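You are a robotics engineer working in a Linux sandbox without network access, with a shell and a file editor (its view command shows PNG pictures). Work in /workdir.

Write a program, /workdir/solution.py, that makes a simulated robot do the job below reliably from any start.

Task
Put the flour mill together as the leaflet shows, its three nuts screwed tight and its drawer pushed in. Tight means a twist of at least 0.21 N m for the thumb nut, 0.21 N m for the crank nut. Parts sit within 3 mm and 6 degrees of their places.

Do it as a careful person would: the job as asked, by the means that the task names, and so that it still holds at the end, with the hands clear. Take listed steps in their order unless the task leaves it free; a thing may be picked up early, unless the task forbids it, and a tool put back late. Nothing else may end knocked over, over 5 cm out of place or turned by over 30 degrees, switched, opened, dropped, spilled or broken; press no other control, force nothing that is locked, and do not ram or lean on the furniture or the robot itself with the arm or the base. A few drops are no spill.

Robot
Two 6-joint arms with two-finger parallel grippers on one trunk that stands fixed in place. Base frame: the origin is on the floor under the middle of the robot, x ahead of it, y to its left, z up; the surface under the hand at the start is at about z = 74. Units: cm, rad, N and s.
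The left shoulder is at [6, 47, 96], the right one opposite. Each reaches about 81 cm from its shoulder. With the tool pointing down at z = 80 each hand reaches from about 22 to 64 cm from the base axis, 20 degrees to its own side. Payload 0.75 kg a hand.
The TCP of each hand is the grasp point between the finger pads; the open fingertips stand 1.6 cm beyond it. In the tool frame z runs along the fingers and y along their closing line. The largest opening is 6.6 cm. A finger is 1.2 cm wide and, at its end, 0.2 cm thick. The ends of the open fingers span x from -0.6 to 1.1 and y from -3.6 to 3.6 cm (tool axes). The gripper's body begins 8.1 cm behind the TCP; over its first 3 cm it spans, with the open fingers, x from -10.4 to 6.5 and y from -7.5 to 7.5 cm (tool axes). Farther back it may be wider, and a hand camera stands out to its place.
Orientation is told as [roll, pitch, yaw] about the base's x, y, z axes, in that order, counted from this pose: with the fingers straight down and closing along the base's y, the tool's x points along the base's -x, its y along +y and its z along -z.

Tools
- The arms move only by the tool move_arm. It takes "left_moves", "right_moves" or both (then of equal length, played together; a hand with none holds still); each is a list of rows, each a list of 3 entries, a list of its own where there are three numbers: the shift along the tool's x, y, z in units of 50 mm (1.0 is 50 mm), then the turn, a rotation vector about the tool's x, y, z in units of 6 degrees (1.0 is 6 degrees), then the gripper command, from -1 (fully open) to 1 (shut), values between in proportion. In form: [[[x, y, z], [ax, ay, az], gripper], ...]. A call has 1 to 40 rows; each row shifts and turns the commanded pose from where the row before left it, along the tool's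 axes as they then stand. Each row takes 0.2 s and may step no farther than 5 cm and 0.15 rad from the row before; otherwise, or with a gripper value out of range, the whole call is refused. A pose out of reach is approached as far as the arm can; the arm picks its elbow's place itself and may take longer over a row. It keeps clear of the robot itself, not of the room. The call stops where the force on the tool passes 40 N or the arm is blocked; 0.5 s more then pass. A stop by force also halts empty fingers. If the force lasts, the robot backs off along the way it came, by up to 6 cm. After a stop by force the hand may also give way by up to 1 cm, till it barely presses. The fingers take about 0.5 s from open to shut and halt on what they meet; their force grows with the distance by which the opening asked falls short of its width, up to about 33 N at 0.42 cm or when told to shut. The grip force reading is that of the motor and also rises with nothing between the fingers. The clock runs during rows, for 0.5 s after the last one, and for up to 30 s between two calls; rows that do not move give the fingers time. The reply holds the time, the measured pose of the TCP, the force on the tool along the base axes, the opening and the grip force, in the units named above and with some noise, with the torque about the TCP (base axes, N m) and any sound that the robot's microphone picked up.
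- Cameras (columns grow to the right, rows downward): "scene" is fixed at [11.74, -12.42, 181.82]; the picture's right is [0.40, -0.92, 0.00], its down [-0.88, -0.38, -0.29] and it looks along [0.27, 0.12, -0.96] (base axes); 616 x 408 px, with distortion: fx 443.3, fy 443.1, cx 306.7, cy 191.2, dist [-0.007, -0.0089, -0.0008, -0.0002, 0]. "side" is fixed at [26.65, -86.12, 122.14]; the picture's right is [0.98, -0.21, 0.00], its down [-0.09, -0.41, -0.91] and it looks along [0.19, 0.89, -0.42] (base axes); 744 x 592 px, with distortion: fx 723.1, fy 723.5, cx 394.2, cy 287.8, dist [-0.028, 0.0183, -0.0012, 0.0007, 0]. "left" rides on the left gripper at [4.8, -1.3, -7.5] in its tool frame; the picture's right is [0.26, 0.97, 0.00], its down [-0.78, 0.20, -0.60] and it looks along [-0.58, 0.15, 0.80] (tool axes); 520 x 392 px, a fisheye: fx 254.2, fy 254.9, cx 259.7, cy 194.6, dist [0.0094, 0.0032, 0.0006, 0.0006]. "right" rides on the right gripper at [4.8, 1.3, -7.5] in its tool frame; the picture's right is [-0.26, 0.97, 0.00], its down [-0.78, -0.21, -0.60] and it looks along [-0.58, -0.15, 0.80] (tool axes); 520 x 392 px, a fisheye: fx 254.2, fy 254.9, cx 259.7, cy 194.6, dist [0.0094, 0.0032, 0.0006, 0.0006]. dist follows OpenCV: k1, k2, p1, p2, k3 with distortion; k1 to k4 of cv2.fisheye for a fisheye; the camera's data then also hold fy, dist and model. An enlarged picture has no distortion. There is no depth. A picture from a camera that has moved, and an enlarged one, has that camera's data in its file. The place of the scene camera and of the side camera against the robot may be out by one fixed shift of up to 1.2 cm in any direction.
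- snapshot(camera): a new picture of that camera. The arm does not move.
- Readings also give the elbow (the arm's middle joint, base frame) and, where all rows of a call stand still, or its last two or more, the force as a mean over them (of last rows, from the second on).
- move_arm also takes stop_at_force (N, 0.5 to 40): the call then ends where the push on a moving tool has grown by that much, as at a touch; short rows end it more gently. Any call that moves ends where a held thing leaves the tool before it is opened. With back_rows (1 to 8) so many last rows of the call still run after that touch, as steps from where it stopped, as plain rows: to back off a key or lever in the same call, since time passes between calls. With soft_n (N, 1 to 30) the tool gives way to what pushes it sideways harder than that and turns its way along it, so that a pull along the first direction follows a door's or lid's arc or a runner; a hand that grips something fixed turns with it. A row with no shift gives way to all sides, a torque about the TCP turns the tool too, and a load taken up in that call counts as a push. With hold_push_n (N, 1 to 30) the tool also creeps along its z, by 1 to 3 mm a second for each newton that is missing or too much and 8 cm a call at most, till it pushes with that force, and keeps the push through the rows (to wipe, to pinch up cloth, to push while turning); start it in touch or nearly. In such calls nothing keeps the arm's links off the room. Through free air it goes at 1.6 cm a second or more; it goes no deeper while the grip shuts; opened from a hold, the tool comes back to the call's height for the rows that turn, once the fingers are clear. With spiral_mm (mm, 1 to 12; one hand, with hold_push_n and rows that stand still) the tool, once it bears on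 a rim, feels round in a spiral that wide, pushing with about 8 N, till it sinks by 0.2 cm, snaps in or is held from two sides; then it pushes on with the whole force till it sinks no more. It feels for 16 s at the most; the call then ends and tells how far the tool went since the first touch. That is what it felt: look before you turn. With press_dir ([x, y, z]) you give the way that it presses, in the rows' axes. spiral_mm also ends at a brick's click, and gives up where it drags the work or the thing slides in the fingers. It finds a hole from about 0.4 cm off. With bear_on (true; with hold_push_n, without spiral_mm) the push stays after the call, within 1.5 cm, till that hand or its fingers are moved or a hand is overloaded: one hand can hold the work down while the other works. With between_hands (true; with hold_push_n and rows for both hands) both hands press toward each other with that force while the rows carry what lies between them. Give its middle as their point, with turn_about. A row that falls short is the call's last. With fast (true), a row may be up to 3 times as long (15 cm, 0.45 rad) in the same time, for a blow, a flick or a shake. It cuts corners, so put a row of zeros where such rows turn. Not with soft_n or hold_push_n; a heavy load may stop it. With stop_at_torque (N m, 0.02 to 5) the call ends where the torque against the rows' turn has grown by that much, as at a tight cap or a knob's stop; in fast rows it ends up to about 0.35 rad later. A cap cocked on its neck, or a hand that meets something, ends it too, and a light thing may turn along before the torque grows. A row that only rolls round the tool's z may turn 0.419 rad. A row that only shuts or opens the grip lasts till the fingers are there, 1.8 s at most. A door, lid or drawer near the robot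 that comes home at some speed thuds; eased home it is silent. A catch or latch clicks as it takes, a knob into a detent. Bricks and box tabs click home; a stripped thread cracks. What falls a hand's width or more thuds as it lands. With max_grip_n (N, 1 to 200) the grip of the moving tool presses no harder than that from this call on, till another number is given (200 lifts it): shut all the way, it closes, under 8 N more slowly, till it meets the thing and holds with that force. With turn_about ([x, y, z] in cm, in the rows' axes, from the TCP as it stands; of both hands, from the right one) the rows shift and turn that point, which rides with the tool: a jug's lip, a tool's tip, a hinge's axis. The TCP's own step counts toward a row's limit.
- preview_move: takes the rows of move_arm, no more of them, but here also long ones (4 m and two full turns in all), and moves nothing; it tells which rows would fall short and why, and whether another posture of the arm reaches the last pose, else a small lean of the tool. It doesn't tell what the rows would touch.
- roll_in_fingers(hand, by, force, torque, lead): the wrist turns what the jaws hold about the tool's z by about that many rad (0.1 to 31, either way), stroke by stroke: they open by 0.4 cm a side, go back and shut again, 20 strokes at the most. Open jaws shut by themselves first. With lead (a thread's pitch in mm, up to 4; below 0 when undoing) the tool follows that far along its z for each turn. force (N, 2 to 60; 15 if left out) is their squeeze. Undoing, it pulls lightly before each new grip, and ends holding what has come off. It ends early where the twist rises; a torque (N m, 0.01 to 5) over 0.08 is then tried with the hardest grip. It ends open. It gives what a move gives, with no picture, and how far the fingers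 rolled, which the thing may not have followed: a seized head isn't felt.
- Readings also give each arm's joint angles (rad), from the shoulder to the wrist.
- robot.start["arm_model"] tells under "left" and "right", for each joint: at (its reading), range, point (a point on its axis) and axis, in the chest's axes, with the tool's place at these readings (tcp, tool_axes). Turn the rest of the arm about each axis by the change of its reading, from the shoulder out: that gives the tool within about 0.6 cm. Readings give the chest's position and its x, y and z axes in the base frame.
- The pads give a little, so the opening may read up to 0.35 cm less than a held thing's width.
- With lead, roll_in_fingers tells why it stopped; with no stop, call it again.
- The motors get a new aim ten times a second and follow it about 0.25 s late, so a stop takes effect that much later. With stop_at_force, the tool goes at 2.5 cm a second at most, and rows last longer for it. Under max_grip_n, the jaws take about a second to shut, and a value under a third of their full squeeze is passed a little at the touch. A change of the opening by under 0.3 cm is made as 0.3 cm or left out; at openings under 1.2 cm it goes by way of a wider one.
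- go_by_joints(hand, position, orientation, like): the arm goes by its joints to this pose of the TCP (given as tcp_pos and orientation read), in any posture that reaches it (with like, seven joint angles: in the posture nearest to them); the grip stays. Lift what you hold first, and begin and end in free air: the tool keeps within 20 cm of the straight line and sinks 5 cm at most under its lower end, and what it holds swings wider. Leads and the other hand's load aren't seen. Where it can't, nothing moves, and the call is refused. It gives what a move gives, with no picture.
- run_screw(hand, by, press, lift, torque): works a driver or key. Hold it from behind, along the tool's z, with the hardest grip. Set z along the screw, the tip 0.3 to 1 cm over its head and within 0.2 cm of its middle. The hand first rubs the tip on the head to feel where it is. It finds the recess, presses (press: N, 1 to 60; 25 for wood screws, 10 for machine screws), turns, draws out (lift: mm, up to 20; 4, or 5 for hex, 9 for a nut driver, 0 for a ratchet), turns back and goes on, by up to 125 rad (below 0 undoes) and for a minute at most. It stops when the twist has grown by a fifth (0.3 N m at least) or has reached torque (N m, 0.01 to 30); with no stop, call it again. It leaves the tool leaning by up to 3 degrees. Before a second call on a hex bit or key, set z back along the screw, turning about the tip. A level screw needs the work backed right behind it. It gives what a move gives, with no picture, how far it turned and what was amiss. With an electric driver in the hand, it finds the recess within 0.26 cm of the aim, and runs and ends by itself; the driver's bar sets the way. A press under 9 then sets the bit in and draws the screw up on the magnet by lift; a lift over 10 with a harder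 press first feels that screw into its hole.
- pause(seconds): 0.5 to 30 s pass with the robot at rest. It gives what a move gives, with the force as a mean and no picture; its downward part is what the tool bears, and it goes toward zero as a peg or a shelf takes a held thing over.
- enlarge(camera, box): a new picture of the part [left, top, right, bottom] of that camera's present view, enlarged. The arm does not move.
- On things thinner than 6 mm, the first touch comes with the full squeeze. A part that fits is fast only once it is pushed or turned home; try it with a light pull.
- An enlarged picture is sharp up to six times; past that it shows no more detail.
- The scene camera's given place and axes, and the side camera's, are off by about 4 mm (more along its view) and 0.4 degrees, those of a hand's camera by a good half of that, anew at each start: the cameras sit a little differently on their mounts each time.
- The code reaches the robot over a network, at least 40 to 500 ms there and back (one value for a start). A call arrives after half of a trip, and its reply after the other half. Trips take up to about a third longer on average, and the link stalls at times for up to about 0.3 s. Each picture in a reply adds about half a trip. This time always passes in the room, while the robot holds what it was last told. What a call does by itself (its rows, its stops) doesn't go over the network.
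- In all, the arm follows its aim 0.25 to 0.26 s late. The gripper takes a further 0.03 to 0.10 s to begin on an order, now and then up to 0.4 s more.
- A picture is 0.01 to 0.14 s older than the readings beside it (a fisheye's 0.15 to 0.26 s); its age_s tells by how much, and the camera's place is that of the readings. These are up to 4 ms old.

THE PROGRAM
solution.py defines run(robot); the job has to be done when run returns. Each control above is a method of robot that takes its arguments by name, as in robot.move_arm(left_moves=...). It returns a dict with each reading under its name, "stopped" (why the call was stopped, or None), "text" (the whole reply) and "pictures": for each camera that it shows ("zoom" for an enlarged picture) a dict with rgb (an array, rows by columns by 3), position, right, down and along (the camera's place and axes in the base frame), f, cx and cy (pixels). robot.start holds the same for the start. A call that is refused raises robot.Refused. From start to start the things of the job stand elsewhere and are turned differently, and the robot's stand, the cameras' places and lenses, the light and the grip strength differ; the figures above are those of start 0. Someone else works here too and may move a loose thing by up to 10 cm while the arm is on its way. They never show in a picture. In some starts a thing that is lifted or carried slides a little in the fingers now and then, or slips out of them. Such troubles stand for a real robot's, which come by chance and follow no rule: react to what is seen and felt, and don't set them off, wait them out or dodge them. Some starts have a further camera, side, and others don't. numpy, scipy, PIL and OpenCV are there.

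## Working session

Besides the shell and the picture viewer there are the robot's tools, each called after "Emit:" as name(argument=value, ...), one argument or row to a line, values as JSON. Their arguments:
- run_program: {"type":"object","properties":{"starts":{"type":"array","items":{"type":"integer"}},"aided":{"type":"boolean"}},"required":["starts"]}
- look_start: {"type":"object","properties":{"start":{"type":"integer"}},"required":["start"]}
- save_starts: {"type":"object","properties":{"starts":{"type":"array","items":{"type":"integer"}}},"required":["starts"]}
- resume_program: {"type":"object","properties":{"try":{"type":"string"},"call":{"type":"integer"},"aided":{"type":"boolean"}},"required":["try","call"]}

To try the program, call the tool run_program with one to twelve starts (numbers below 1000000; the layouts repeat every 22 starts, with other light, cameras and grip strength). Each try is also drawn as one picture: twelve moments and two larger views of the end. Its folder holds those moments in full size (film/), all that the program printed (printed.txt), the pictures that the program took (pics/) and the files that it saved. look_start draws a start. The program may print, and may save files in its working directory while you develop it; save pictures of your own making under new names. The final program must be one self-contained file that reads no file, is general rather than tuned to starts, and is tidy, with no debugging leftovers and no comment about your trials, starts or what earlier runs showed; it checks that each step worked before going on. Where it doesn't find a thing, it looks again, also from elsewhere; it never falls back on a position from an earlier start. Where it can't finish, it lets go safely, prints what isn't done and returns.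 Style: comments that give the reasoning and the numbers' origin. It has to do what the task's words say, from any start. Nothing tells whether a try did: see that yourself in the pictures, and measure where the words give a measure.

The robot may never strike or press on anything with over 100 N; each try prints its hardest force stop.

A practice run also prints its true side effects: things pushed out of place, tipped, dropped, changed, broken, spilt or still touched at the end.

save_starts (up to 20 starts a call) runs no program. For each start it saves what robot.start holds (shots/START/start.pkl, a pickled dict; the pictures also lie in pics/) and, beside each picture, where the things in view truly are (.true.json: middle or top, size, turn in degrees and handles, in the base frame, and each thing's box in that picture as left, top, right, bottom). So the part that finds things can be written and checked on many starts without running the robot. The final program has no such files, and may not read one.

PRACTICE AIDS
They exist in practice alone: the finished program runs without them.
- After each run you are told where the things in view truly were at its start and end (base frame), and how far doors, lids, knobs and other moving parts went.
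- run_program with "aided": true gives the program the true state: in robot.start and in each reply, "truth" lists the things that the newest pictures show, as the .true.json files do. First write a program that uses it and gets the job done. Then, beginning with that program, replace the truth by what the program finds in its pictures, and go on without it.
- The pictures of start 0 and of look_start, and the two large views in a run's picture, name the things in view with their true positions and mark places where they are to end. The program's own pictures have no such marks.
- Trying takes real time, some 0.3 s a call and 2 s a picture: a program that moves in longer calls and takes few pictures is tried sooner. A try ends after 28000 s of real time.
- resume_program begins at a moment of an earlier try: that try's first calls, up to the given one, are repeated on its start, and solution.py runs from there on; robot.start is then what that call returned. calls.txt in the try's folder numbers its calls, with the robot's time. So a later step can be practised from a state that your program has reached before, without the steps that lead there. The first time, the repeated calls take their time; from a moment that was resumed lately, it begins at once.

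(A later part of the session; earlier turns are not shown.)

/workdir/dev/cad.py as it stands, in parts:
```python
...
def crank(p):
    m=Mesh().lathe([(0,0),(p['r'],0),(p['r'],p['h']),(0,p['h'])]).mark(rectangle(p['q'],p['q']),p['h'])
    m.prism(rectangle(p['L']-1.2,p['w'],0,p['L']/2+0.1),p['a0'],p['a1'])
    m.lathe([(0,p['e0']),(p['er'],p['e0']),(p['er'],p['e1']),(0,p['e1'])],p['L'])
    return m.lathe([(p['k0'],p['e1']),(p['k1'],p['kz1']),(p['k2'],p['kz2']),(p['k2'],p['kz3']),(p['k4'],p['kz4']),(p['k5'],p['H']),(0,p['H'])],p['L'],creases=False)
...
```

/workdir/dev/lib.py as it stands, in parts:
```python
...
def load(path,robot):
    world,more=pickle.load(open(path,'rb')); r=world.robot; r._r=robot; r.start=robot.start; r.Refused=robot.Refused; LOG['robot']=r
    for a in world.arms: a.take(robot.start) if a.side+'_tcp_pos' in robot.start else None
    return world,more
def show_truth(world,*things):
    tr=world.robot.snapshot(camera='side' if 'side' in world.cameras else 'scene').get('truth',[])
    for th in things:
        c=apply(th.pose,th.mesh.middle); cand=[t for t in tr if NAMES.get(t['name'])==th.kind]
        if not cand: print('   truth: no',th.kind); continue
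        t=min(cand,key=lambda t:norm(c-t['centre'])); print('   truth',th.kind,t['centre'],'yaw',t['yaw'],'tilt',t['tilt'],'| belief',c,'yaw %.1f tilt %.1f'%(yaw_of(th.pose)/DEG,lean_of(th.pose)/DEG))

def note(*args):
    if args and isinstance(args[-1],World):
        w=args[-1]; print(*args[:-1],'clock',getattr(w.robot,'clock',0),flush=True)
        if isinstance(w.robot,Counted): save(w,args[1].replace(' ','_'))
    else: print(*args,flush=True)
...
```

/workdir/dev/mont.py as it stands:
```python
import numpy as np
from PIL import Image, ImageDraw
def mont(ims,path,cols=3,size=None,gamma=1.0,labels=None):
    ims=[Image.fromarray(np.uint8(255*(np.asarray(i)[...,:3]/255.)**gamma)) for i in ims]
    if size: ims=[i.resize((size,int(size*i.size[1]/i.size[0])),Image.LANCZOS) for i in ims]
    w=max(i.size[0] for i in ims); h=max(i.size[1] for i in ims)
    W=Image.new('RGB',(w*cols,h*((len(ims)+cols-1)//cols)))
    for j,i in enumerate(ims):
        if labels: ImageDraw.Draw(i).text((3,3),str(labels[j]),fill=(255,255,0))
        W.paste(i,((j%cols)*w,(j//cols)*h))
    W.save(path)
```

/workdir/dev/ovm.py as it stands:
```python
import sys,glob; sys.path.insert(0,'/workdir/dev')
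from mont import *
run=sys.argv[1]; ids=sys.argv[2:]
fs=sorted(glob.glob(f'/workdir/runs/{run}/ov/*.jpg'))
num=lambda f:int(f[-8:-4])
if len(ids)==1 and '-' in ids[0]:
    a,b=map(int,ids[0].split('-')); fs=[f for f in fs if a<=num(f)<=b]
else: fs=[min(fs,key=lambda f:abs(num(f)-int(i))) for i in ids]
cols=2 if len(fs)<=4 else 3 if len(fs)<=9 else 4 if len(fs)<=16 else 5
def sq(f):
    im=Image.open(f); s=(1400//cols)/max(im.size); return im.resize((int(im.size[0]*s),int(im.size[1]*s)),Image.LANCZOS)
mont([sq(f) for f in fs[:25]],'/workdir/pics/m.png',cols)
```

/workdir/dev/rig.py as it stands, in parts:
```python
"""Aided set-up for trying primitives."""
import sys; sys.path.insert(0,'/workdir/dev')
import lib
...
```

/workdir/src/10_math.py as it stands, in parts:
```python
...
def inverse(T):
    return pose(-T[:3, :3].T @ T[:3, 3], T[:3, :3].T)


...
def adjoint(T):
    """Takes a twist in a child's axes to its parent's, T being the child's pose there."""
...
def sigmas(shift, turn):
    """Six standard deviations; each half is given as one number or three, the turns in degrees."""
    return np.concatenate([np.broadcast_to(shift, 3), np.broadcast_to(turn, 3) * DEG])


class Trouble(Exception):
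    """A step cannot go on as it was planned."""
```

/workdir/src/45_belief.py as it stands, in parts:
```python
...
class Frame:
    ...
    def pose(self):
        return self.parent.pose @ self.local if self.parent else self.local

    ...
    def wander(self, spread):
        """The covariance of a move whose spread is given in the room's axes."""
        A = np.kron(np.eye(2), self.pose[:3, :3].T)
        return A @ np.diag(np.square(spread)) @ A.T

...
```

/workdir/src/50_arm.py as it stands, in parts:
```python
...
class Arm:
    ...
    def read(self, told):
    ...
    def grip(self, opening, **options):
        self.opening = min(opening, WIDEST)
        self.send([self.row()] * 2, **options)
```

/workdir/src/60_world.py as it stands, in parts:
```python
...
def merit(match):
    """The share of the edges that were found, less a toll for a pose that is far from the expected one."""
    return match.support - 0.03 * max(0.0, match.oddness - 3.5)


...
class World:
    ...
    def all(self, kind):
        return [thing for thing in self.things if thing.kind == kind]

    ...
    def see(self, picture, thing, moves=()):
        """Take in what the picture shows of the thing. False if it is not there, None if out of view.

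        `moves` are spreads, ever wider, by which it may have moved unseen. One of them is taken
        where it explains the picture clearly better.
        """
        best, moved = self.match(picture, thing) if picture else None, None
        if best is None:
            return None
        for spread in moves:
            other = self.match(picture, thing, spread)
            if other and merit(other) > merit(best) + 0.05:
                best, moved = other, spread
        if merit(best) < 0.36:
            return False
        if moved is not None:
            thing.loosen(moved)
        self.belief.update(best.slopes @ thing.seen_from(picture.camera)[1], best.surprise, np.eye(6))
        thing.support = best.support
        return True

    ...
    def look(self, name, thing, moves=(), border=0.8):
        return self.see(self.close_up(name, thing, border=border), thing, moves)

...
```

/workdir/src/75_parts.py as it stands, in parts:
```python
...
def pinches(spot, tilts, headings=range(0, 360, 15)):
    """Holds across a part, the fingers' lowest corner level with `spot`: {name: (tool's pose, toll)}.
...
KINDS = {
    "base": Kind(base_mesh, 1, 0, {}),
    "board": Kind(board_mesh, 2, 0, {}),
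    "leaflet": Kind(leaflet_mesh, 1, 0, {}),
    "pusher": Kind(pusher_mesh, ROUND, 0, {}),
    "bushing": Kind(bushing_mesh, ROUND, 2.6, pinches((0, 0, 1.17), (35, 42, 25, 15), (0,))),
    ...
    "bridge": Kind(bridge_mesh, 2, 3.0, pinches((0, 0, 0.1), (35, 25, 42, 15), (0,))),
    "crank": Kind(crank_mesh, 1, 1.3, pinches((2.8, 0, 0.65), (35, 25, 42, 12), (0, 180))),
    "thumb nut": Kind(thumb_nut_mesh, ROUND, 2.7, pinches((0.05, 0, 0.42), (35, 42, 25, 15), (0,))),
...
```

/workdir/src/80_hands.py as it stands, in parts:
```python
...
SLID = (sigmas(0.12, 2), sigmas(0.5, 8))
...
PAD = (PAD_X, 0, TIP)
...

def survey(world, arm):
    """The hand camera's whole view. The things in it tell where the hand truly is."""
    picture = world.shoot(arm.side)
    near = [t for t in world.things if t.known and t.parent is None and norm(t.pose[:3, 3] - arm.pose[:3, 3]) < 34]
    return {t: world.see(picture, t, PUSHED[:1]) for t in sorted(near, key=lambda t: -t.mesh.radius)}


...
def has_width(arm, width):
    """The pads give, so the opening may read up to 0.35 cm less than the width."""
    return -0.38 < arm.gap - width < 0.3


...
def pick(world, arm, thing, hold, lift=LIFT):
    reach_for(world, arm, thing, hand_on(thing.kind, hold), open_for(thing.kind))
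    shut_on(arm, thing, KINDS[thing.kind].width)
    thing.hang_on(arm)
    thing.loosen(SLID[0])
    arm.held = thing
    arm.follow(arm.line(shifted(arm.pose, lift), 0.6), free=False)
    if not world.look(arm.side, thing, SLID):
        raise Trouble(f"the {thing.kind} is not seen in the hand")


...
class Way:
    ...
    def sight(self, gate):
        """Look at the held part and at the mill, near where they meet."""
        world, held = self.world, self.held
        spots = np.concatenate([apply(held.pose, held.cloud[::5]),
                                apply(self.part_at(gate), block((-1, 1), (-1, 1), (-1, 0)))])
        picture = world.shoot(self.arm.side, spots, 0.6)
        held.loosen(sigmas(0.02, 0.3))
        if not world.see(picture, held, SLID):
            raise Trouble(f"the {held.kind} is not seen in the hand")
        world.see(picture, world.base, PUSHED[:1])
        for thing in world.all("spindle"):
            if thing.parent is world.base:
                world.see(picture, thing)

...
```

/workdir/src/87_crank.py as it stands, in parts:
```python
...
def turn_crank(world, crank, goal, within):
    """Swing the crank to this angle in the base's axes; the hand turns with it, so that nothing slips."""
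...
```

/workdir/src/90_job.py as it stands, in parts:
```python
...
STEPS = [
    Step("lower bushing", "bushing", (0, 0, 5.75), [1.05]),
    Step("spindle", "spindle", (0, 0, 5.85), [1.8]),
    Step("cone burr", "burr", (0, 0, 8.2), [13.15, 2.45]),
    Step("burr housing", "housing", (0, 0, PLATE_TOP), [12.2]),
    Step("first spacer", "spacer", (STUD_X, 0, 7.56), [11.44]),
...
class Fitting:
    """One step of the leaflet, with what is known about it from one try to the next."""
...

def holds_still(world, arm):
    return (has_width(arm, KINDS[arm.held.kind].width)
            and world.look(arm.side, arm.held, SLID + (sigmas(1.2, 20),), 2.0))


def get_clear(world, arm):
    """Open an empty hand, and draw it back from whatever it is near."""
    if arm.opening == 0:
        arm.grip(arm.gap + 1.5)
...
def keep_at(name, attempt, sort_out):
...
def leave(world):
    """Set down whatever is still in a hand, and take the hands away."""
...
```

View /workdir/pics/m.png

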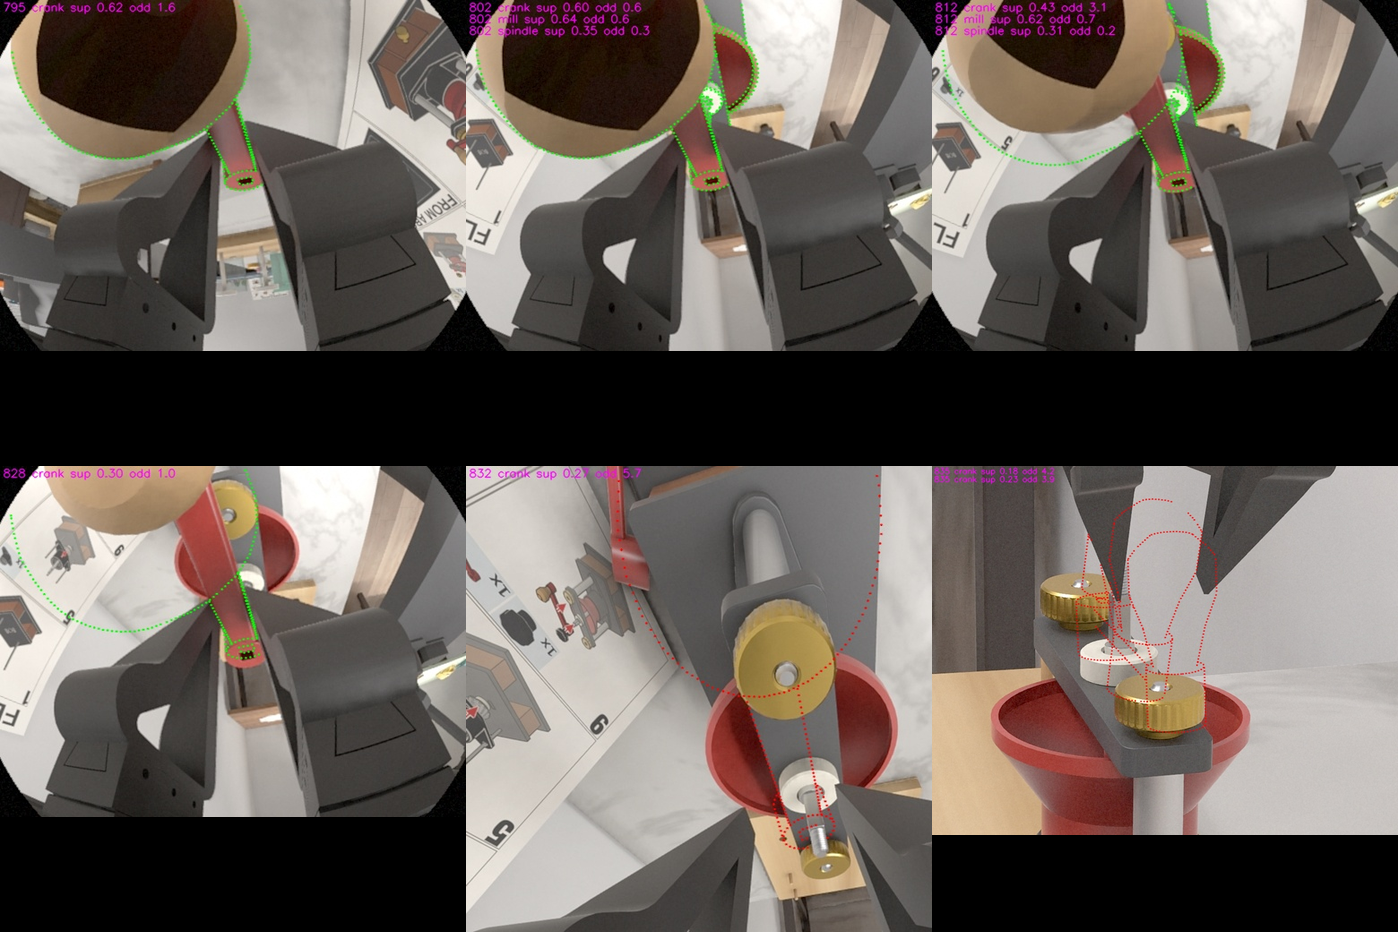

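```bash
cd /workdir; cat > dev/ed.py <<'E'
def sub(f,a,b,n=1):
    f='/workdir/src/'+f if not f.startswith('/') else f
    s=open(f).read(); assert s.count(a)>=1,(f,a); open(f,'w').write(s.replace(a,b) if n==0 else s.replace(a,b,n))
E
python3 - <<'E'
import sys; sys.path.insert(0,'/workdir/dev')
from ed import sub
sub('75_parts.py','pinches((2.8, 0, 0.65), (35, 25, 42, 12), (0, 180))','pinches((2.3, 0, 1.0), (30, 36, 22, 42, 12), (0,))')
sub('45_belief.py','''        """The covariance of a move whose spread is given in the room's axes."""
''','''        """The covariance of a move whose spread is given in the room's axes; or already as a covariance."""
        if np.ndim(spread) == 2:
            return spread
''')
sub('80_hands.py','''def survey(world, arm):''','''def slips(arm):
    """The ways in which a held part may have slid: most readily it pivots about the line between the pads."""
    A = adjoint(inverse(arm.held.local) @ pose(PAD))
    return (SLID[0], A @ np.diag(sigmas((0.1, 0.03, 0.1), (1.5, 8, 1.5)) ** 2) @ A.T, SLID[1])


def survey(world, arm):''')
sub('80_hands.py','''    if not world.look(arm.side, thing, SLID):
        raise Trouble(f"the {thing.kind} is not seen in the hand")''','''    if not world.look(arm.side, thing, slips(arm)):
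        raise Trouble(f"the {thing.kind} is not seen in the hand")''')
sub('80_hands.py','world.see(picture, held, SLID)','world.see(picture, held, slips(self.arm))')
sub('82_plan.py','world.look(arm.side, thing, SLID)','world.look(arm.side, thing, slips(arm))')
sub('90_job.py','''def holds_still(world, arm):
    return (has_width(arm, KINDS[arm.held.kind].width)
            and world.look(arm.side, arm.held, SLID + (sigmas(1.2, 20),), 2.0))
''','''def holds_still(world, arm):
    """Whatever keeps the fingers apart is still between them, however it has slid."""
    arm.grip(0)
    if arm.gap < 0.15:
        return False
    world.look(arm.side, arm.held, [(2.5 ** 2) * slip for slip in map(arm.held.wander, slips(arm))], 2.0)
    return True
''')
sub('60_world.py','''        for spread in moves:
            other''','''        for spread in moves:
            if merit(best) > 0.68:    # as good as it gets
                break
            other''')
E
cat > solution.py <<'E'
import sys; sys.path.insert(0,'/workdir/dev')
import lib
from lib import *
def run(robot):
    w,more=load(glob.glob('/workdir/runs/042_start0/state/*crank.pkl')[0],robot)
    b=w.base
    for step in STEPS[11:]:
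        note('#####',step.name,w)
        f=Fitting(w,step); lib.TRIES=2; keep_at(step.name,f.attempt,f.sort_out); show_truth(w,f.thing,b)
    note('#####','end',w)
    turn_crank(w,w.all('crank')[0],0.0,2.5*DEG); leave(w)
E
```

```text
(no output)
```

Emit:
resume_program(
  try="042_start0",
  call=778,
  aided=true,
)

```text
start 0: the program crashed; ended at 1466 s after 290 calls; force stops 0; side effects: none; picture: runs/043_start0/film.png
truly, at the start (base frame, cm): flour mill base middle [46.5, -2.0, 83.5], turned -92.0 degrees; flour drawer middle [38.0, -36.5, 76.2], turned 87.0 degrees; bushing middle [46.3, 39.1, 76.9], turned -93.0 degrees; bushing middle [46.0, 33.1, 76.9], turned -93.0 degrees; spindle middle [52.5, 22.8, 82.1], turned -93.0 degrees; cone burr middle [45.1, 25.7, 77.6], turned -93.0 degrees; burr housing middle [29.4, -10.7, 76.3], turned -30.0 degrees; hopper middle [39.7, -24.7, 76.6], turned -153.0 degrees; spacer middle [53.8, 38.8, 80.4], turned -93.0 degrees; spacer middle [53.5, 32.8, 80.4], turned -93.0 degrees; bridge bar middle [38.5, 33.5, 77.2], turned -93.0 degrees; crank middle [48.8, -26.3, 76.9], turned 87.0 degrees; thumb nut middle [34.8, 11.6, 74.7], turned 65.0 degrees; thumb nut middle [30.4, 1.7, 74.7], turned -32.0 degrees; crank nut middle [38.4, 21.5, 77.3], turned 87.0 degrees; mill parts board middle [45.9, 30.1, 76.0], turned -93.0 degrees
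truly, at the end (base frame, cm): flour mill base middle [47.2, -2.8, 83.5], turned -90.0 degrees; flour drawer middle [38.0, -36.5, 76.2], turned 87.0 degrees; bushing middle [47.2, -2.9, 91.4], turned 164.0 degrees; spindle middle [47.2, -2.9, 87.7], turned -5.0 degrees; cone burr middle [47.2, -2.8, 83.8], turned -5.0 degrees; burr housing middle [47.2, -2.8, 83.1], turned 90.0 degrees; hopper middle [47.3, -2.9, 87.3], turned -91.0 degrees; spacer middle [47.2, 2.8, 86.0], turned 178.0 degrees; spacer middle [47.2, -8.4, 86.0], turned -177.0 degrees; bridge bar middle [47.2, -2.8, 90.9], turned 90.0 degrees; crank middle [46.8, -8.0, 95.1], turned -96.0 degrees; thumb nut middle [47.2, 2.8, 92.1], turned -78.0 degrees; thumb nut middle [47.2, -8.4, 92.1], turned -5.0 degrees; crank nut middle [47.2, -3.0, 96.0], turned 15.0 degrees; flour mill leaflet middle [64.9, -21.7, 87.3], turned -89.0 degrees; mill parts board middle [45.9, 30.2, 76.0], turned -93.0 degrees
d [ 0.1 -0.1 -0.   0.2  0.   0.1] 0.04s
   stroke 12 h 0.49 gap 2.71 twist 0.04
   stroke 13 h 0.47 gap 2.71 twist 0.06
   fit 1031 mill      le f 494 sup 0.61 odd 1.9 n  505 d [ 0.5 -0.5  0.4 -0.2 -0.2 -0. ] 0.17s
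   fit 1031 crank nut le f 494 sup 0.45 odd 1.6 n  130 d [ 0.1  0.1 -0.2 -0.1 -0.  -0.3] 0.02s
   stroke 14 h 0.45 gap 2.74 twist 0.00
   stroke 15 h 0.44 gap 2.71 twist -0.02
   fit 1043 mill      le f 498 sup 0.58 odd 1.3 n  507 d [ 0.8 -0.1 -0.1 -0.1 -0.2 -0.2] 0.25s
   fit 1043 crank nut le f 498 sup 0.34 odd 1.7 n  129 d [ 0.   0.1  0.2 -0.1 -0.  -0.1] 0.04s
crank nut: the crank nut is not seen on its thread; trying again
   fit 1053 mill      ri f 254 sup 0.48 odd 2.0 n  329 d [ 0.5 -0.7 -0.6 -0.1  0.   0.4] 0.21s
   fit 1054 crank     ri f 427 sup 0.53 odd 4.1 n  437 d [ 0.3  0.9  0.1 -0.7  1.1 -2.6] 0.15s
   fit 1054 crank     ri f 427 sup 0.70 odd 2.9 n  431 d [ 0.5  0.   1.4 -2.7  4.7 -0.8] 0.14s
   fit 1057 crank     ri f 351 sup 0.71 odd 2.2 n  435 d [-0.2 -1.3  0.1 -0.4  0.3  0.4] 0.14s
   fit 1065 mill      le f 254 sup 0.57 odd 1.3 n  536 d [ 1.  -0.1 -0.  -0.  -0.1  0.2] 0.23s
   fit 1066 mill      le f 671 sup 0.65 odd 3.4 n  433 d [0.  1.  0.5 0.2 0.1 0.7] 0.22s
   fit 1066 crank nut le f 671 sup 0.24 odd 0.7 n  141 d [ 0.1 -0.  -0.2  0.  -0.   0. ] 0.04s
Traceback (most recent call last):
  File "solution.py", line 9, in run
    f=Fitting(w,step); lib.TRIES=2; keep_at(step.name,f.attempt,f.sort_out); show_truth(w,f.thing,b)
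                                    ~~~~~~~^^^^^^^^^^^^^^^^^^^^^^^^^^^^^^^^
  File "/workdir/src/90_job.py", line 195, in keep_at
    return attempt()
  File "/workdir/src/90_job.py", line 170, in attempt
    self.secure()
    ~~~~~~~~~~~^^
  File "/workdir/src/90_job.py", line 126, in secure
    tighten_crank_nut(world, thing, self.seat)
    ~~~~~~~~~~~~~~~~~^^^^^^^^^^^^^^^^^^^^^^^^^
  File "/workdir/src/87_crank.py", line 86, in tighten_crank_nut
    screw_down(world, arm, nut, seat, swing)
    ~~~~~~~~~~^^^^^^^^^^^^^^^^^^^^^^^^^^^^^^
  File "/workdir/src/85_nuts.py", line 88, in screw_down
    spanner.look()
    ~~~~~~~~~~~~^^
  File "/workdir/src/85_nuts.py", line 68, in look
    raise Trouble(f"the {nut.kind} is not seen on its thread")
lib.Trouble: the crank nut is not seen on its thread
```

```bash
cd /workdir; grep -v '   fit' runs/043_start0/printed.txt | cut -c1-130 | head -90; grep 'crank nut' runs/043_start0/printed.txt | grep fit | cut -c1-100; python3 dev/ovm.py 043_start0 795 803 830 880 900 930 960 1043 1066
```

```text
##### crank clock 1040.3
== saved 778 crank clock 1040.3
  take crank right (0, 36) -1.5 0 180
  gate 2.9
      over [0.02 0.06 3.19] [-0.25  0.2   0.63]
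      sink 3.19 -> 2.89 push 0 [-0.03 -0.11  3.03] [-0.43 -0.2   0.59] [12.9, 11.0, 2.5]
      sink 3.03 -> 2.73 push 0 [-0.02 -0.14  3.03] [-0.56 -0.26  0.37] [12.4, 10.2, 3.5]
      sink 3.03 -> 2.73 push 2 [-0.03 -0.08  3.02] [-0.2  -0.24 -0.2 ] [-0.4, 0.5, 5.4]
      wiggle [-0.16 -0.2   3.02] [ 0.04  0.05 -0.53]
   blocked at 3.0177420259122414
      over [0.02 0.04 3.14] [ 0.42  0.32 -0.09]
      sink 3.14 -> 2.84 push 0 [-0.14 -0.17  3.  ] [ 0.19 -0.02 -0.12] [14.1, 10.6, 1.5]
      sink 3.00 -> 2.70 push 0 [-0.11 -0.19  3.  ] [ 0.01 -0.09 -0.31] [13.6, 10.0, 1.7]
      sink 3.00 -> 2.70 push 2 [-0.16 -0.15  3.01] [-0.09 -0.09 -0.33] [9.1, 7.4, 1.7]
      wiggle [-0.31 -0.19  3.02] [ 0.09  0.09 -0.36]
   blocked at 3.0224482385262235
      over [-0.06  0.    3.76] [ 0.49  0.24 -0.1 ]
      over [-0.05 -0.03  3.5 ] [ 0.53  0.3  -0.08]
      sink 3.50 -> 3.20 push 0 [-0.08  0.    3.31] [ 0.62  0.31 -0.15] [2.3, 2.9, 2.4]
      sink 3.31 -> 3.01 push 0 [-0.07 -0.    3.04] [ 0.8   0.55 -0.13] [-7.3, -5.8, -2.7]
      sink 3.04 -> 2.74 push 0 [ 0.02 -0.15  3.01] [ 0.66  0.43 -0.11] [-11.5, -9.3, -2.4]
      sink 3.01 -> 2.71 push 2 [-0.06 -0.09  2.94] [-0.12 -0.11 -0.3 ] [12.9, 11.4, 3.4]
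      wiggle [-0.18  0.09  2.36] [ 0.53  0.63 -0.15]
  gate 1.77
      over [0.02 0.07 1.92] [ 0.41  0.08 -0.23]
      sink 1.92 -> 1.62 push 0 [0.05 0.05 1.76] [ 0.33 -0.31 -0.04] [12.7, 11.1, 1.7]
      sink 1.76 -> 1.46 push 0 [0.04 0.05 1.76] [ 0.3  -0.48 -0.32] [11.5, 9.8, 2.4]
      sink 1.76 -> 1.46 push 2 [0.03 0.1  1.17] [ 0.14  0.37 -0.11] [-6.2, -4.5, -0.3]
      sink 1.17 -> 0.10 push 0 [0.1  0.13 0.11] [ 0.53 -0.02 -0.08] [-4.7, -1.4, 0.1]
   seat [0.08 0.11 0.06] [ 0.14  0.01 -0.08]
   check crank -0.07 -0.04 0.09 3.9 180
   truth crank [47.2, 2.3, 95.1] yaw 90.0 tilt 4 | belief [47.32  2.11 95.36] yaw 90.2 tilt 0.1
   truth base [47.2, -2.8, 83.5] yaw -90.0 tilt 0 | belief [47.34 -2.79 83.52] yaw -89.6 tilt 0.1
##### crank nut clock 1123.2
== saved 839 crank_nut clock 1123.2
  take crank nut left (0, 35) -0.51 345 45
  gate 1.1
      sink 2.23 -> 1.85 push 0 [-0.08  0.06  1.73] [0.1  0.11 0.12] [9.7, -11.8, 1.8]
      over [-0.04  0.01  1.53] [-0.06  0.03  0.18]
      over [0.01 0.01 1.35] [-0.07 -0.14  0.12]
      sink 1.35 -> 1.05 push 0 [-0.01  0.01  1.13] [-0.07 -0.14  0.11] [8.2, -9.7, 2.3]
      sink 1.13 -> 0.83 push 0 [-0.01  0.02  0.77] [-0.07 -0.14  0.1 ] [7.8, -7.9, 1.1]
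      sink 0.77 -> 0.40 push 0 [0.01 0.03 0.69] [-0.08 -0.54  0.2 ] [8.0, -10.6, 3.8]
      sink 0.69 -> 0.40 push 2 [-0.    0.02  0.7 ] [ 0.03 -0.15 -0.01] [-7.1, 9.0, 2.4]
      sink 0.70 -> 0.40 push 3 [0.01 0.01 0.69] [ 0.14 -0.15 -0.34] [2.8, -1.3, 9.9]
   seat [0.01 0.01 0.69] [ 0.14 -0.15 -0.34]
   check crank nut -0.09 -0.05 0.71 0.8 45
   crank left 180 281
   crank right -86 0
   swing left [45.   18.75 -7.5 ] idle [0.01 0.08]
   stroke 0 h 0.70 gap 2.71 twist 0.00
   stroke 1 h 0.69 gap 2.71 twist 0.02
   stroke 2 h 0.64 gap 2.71 twist 0.08
   stroke 3 h 0.63 gap 2.74 twist -0.01
   stroke 4 h 0.61 gap 2.71 twist 0.02
   stroke 5 h 0.59 gap 2.74 twist 0.05
   stroke 6 h 0.58 gap 2.71 twist 0.03
   stroke 7 h 0.56 gap 2.71 twist 0.01
   stroke 8 h 0.52 gap 2.71 twist 0.01
   stroke 9 h 0.50 gap 2.74 twist 0.02
   stroke 10 h 0.51 gap 2.74 twist 0.03
   stroke 11 h 0.50 gap 2.71 twist 0.05
   stroke 12 h 0.49 gap 2.71 twist 0.04
   stroke 13 h 0.47 gap 2.71 twist 0.06
   stroke 14 h 0.45 gap 2.74 twist 0.00
   stroke 15 h 0.44 gap 2.71 twist -0.02
crank nut: the crank nut is not seen on its thread; trying again
Traceback (most recent call last):
  File "solution.py", line 9, in run
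    f=Fitting(w,step); lib.TRIES=2; keep_at(step.name,f.attempt,f.sort_out); show_truth(w,f.thing,b)
                                    ~~~~~~~^^^^^^^^^^^^^^^^^^^^^^^^^^^^^^^^
  File "/workdir/src/90_job.py", line 195, in keep_at
    return attempt()
  File "/workdir/src/90_job.py", line 170, in attempt
    self.secure()
    ~~~~~~~~~~~^^
  File "/workdir/src/90_job.py", line 126, in secure
    tighten_crank_nut(world, thing, self.seat)
    ~~~~~~~~~~~~~~~~~^^^^^^^^^^^^^^^^^^^^^^^^^
  File "/workdir/src/87_crank.py", line 86, in tighten_crank_nut
    screw_down(world, arm, nut, seat, swing)
    ~~~~~~~~~~^^^^^^^^^^^^^^^^^^^^^^^^^^^^^^
  File "/workdir/src/85_nuts.py", line 88, in screw_down
    spanner.look()
    ~~~~~~~~~~~~^^
  File "/workdir/src/85_nuts.py", line 68, in look
   fit 845 crank nut le f 254 sup 0.58 odd 1.6 n  101 d [0.5 0.2 0.1 0.  0.  0.4] 0.03s
```

View /workdir/pics/m.png

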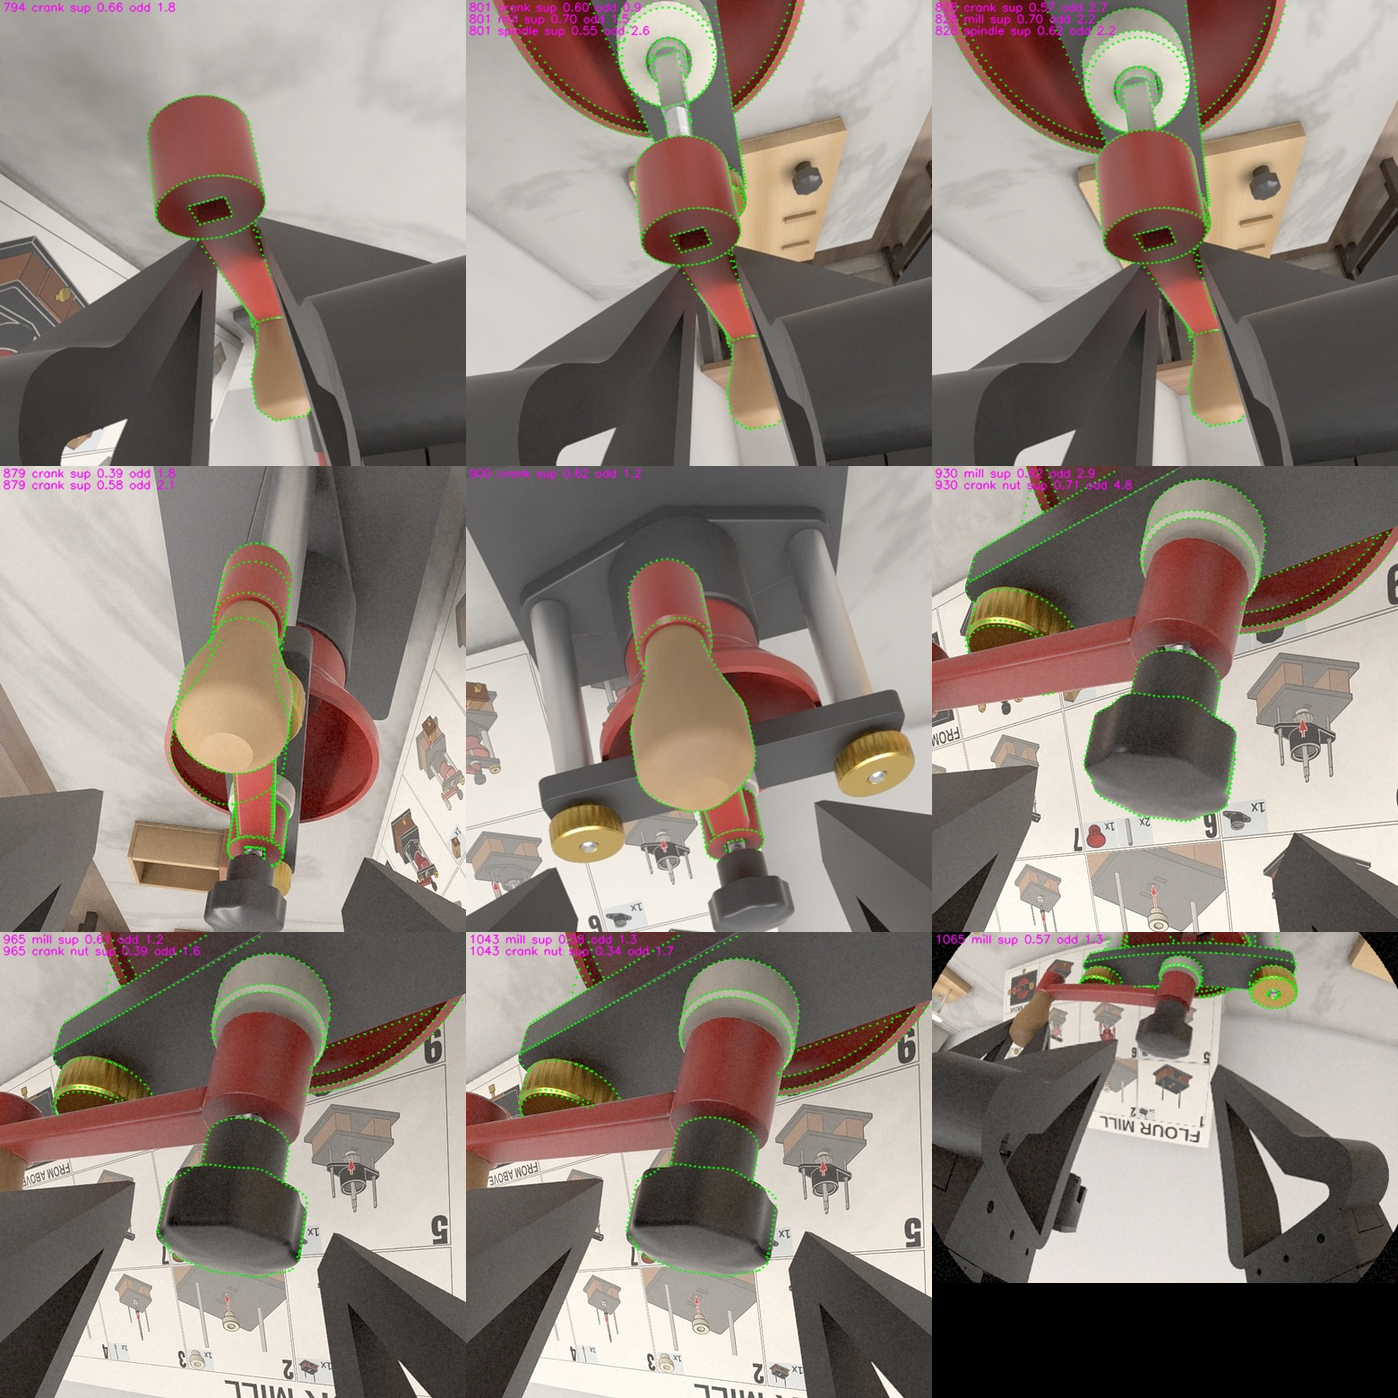

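```bash
cd /workdir; ls; wc -l src/*.py dev/*.py; ls runs | tail -5
```

```text
dev
pics
runs
shots
solution.py
src
src_old
start0
   135 src/10_math.py
   117 src/20_mesh.py
   188 src/30_vision.py
   160 src/40_shapes.py
    89 src/45_belief.py
   288 src/50_arm.py
   221 src/60_world.py
   116 src/70_paths.py
   109 src/75_parts.py
   221 src/80_hands.py
    89 src/82_plan.py
   113 src/85_nuts.py
   121 src/87_crank.py
   107 src/88_base.py
   243 src/90_job.py
     7 dev/an1.py
     9 dev/an2.py
     9 dev/an3.py
    14 dev/an4.py
    11 dev/an5.py
    10 dev/an6.py
    89 dev/cad.py
     3 dev/ed.py
    75 dev/finger.py
    56 dev/fitcad.py
    51 dev/hid.py
    29 dev/hid2.py
    85 dev/kin0.py
    16 dev/layouts.py
   101 dev/lib.py
    13 dev/meas.py
    11 dev/mont.py
    12 dev/ov1.py
    12 dev/ovm.py
    51 dev/refit.py
    74 dev/rig.py
    60 dev/test_insert1.py
     8 dev/wm.py
  3123 total
039_start0
040_start0
041_start0
042_start0
043_start0
```

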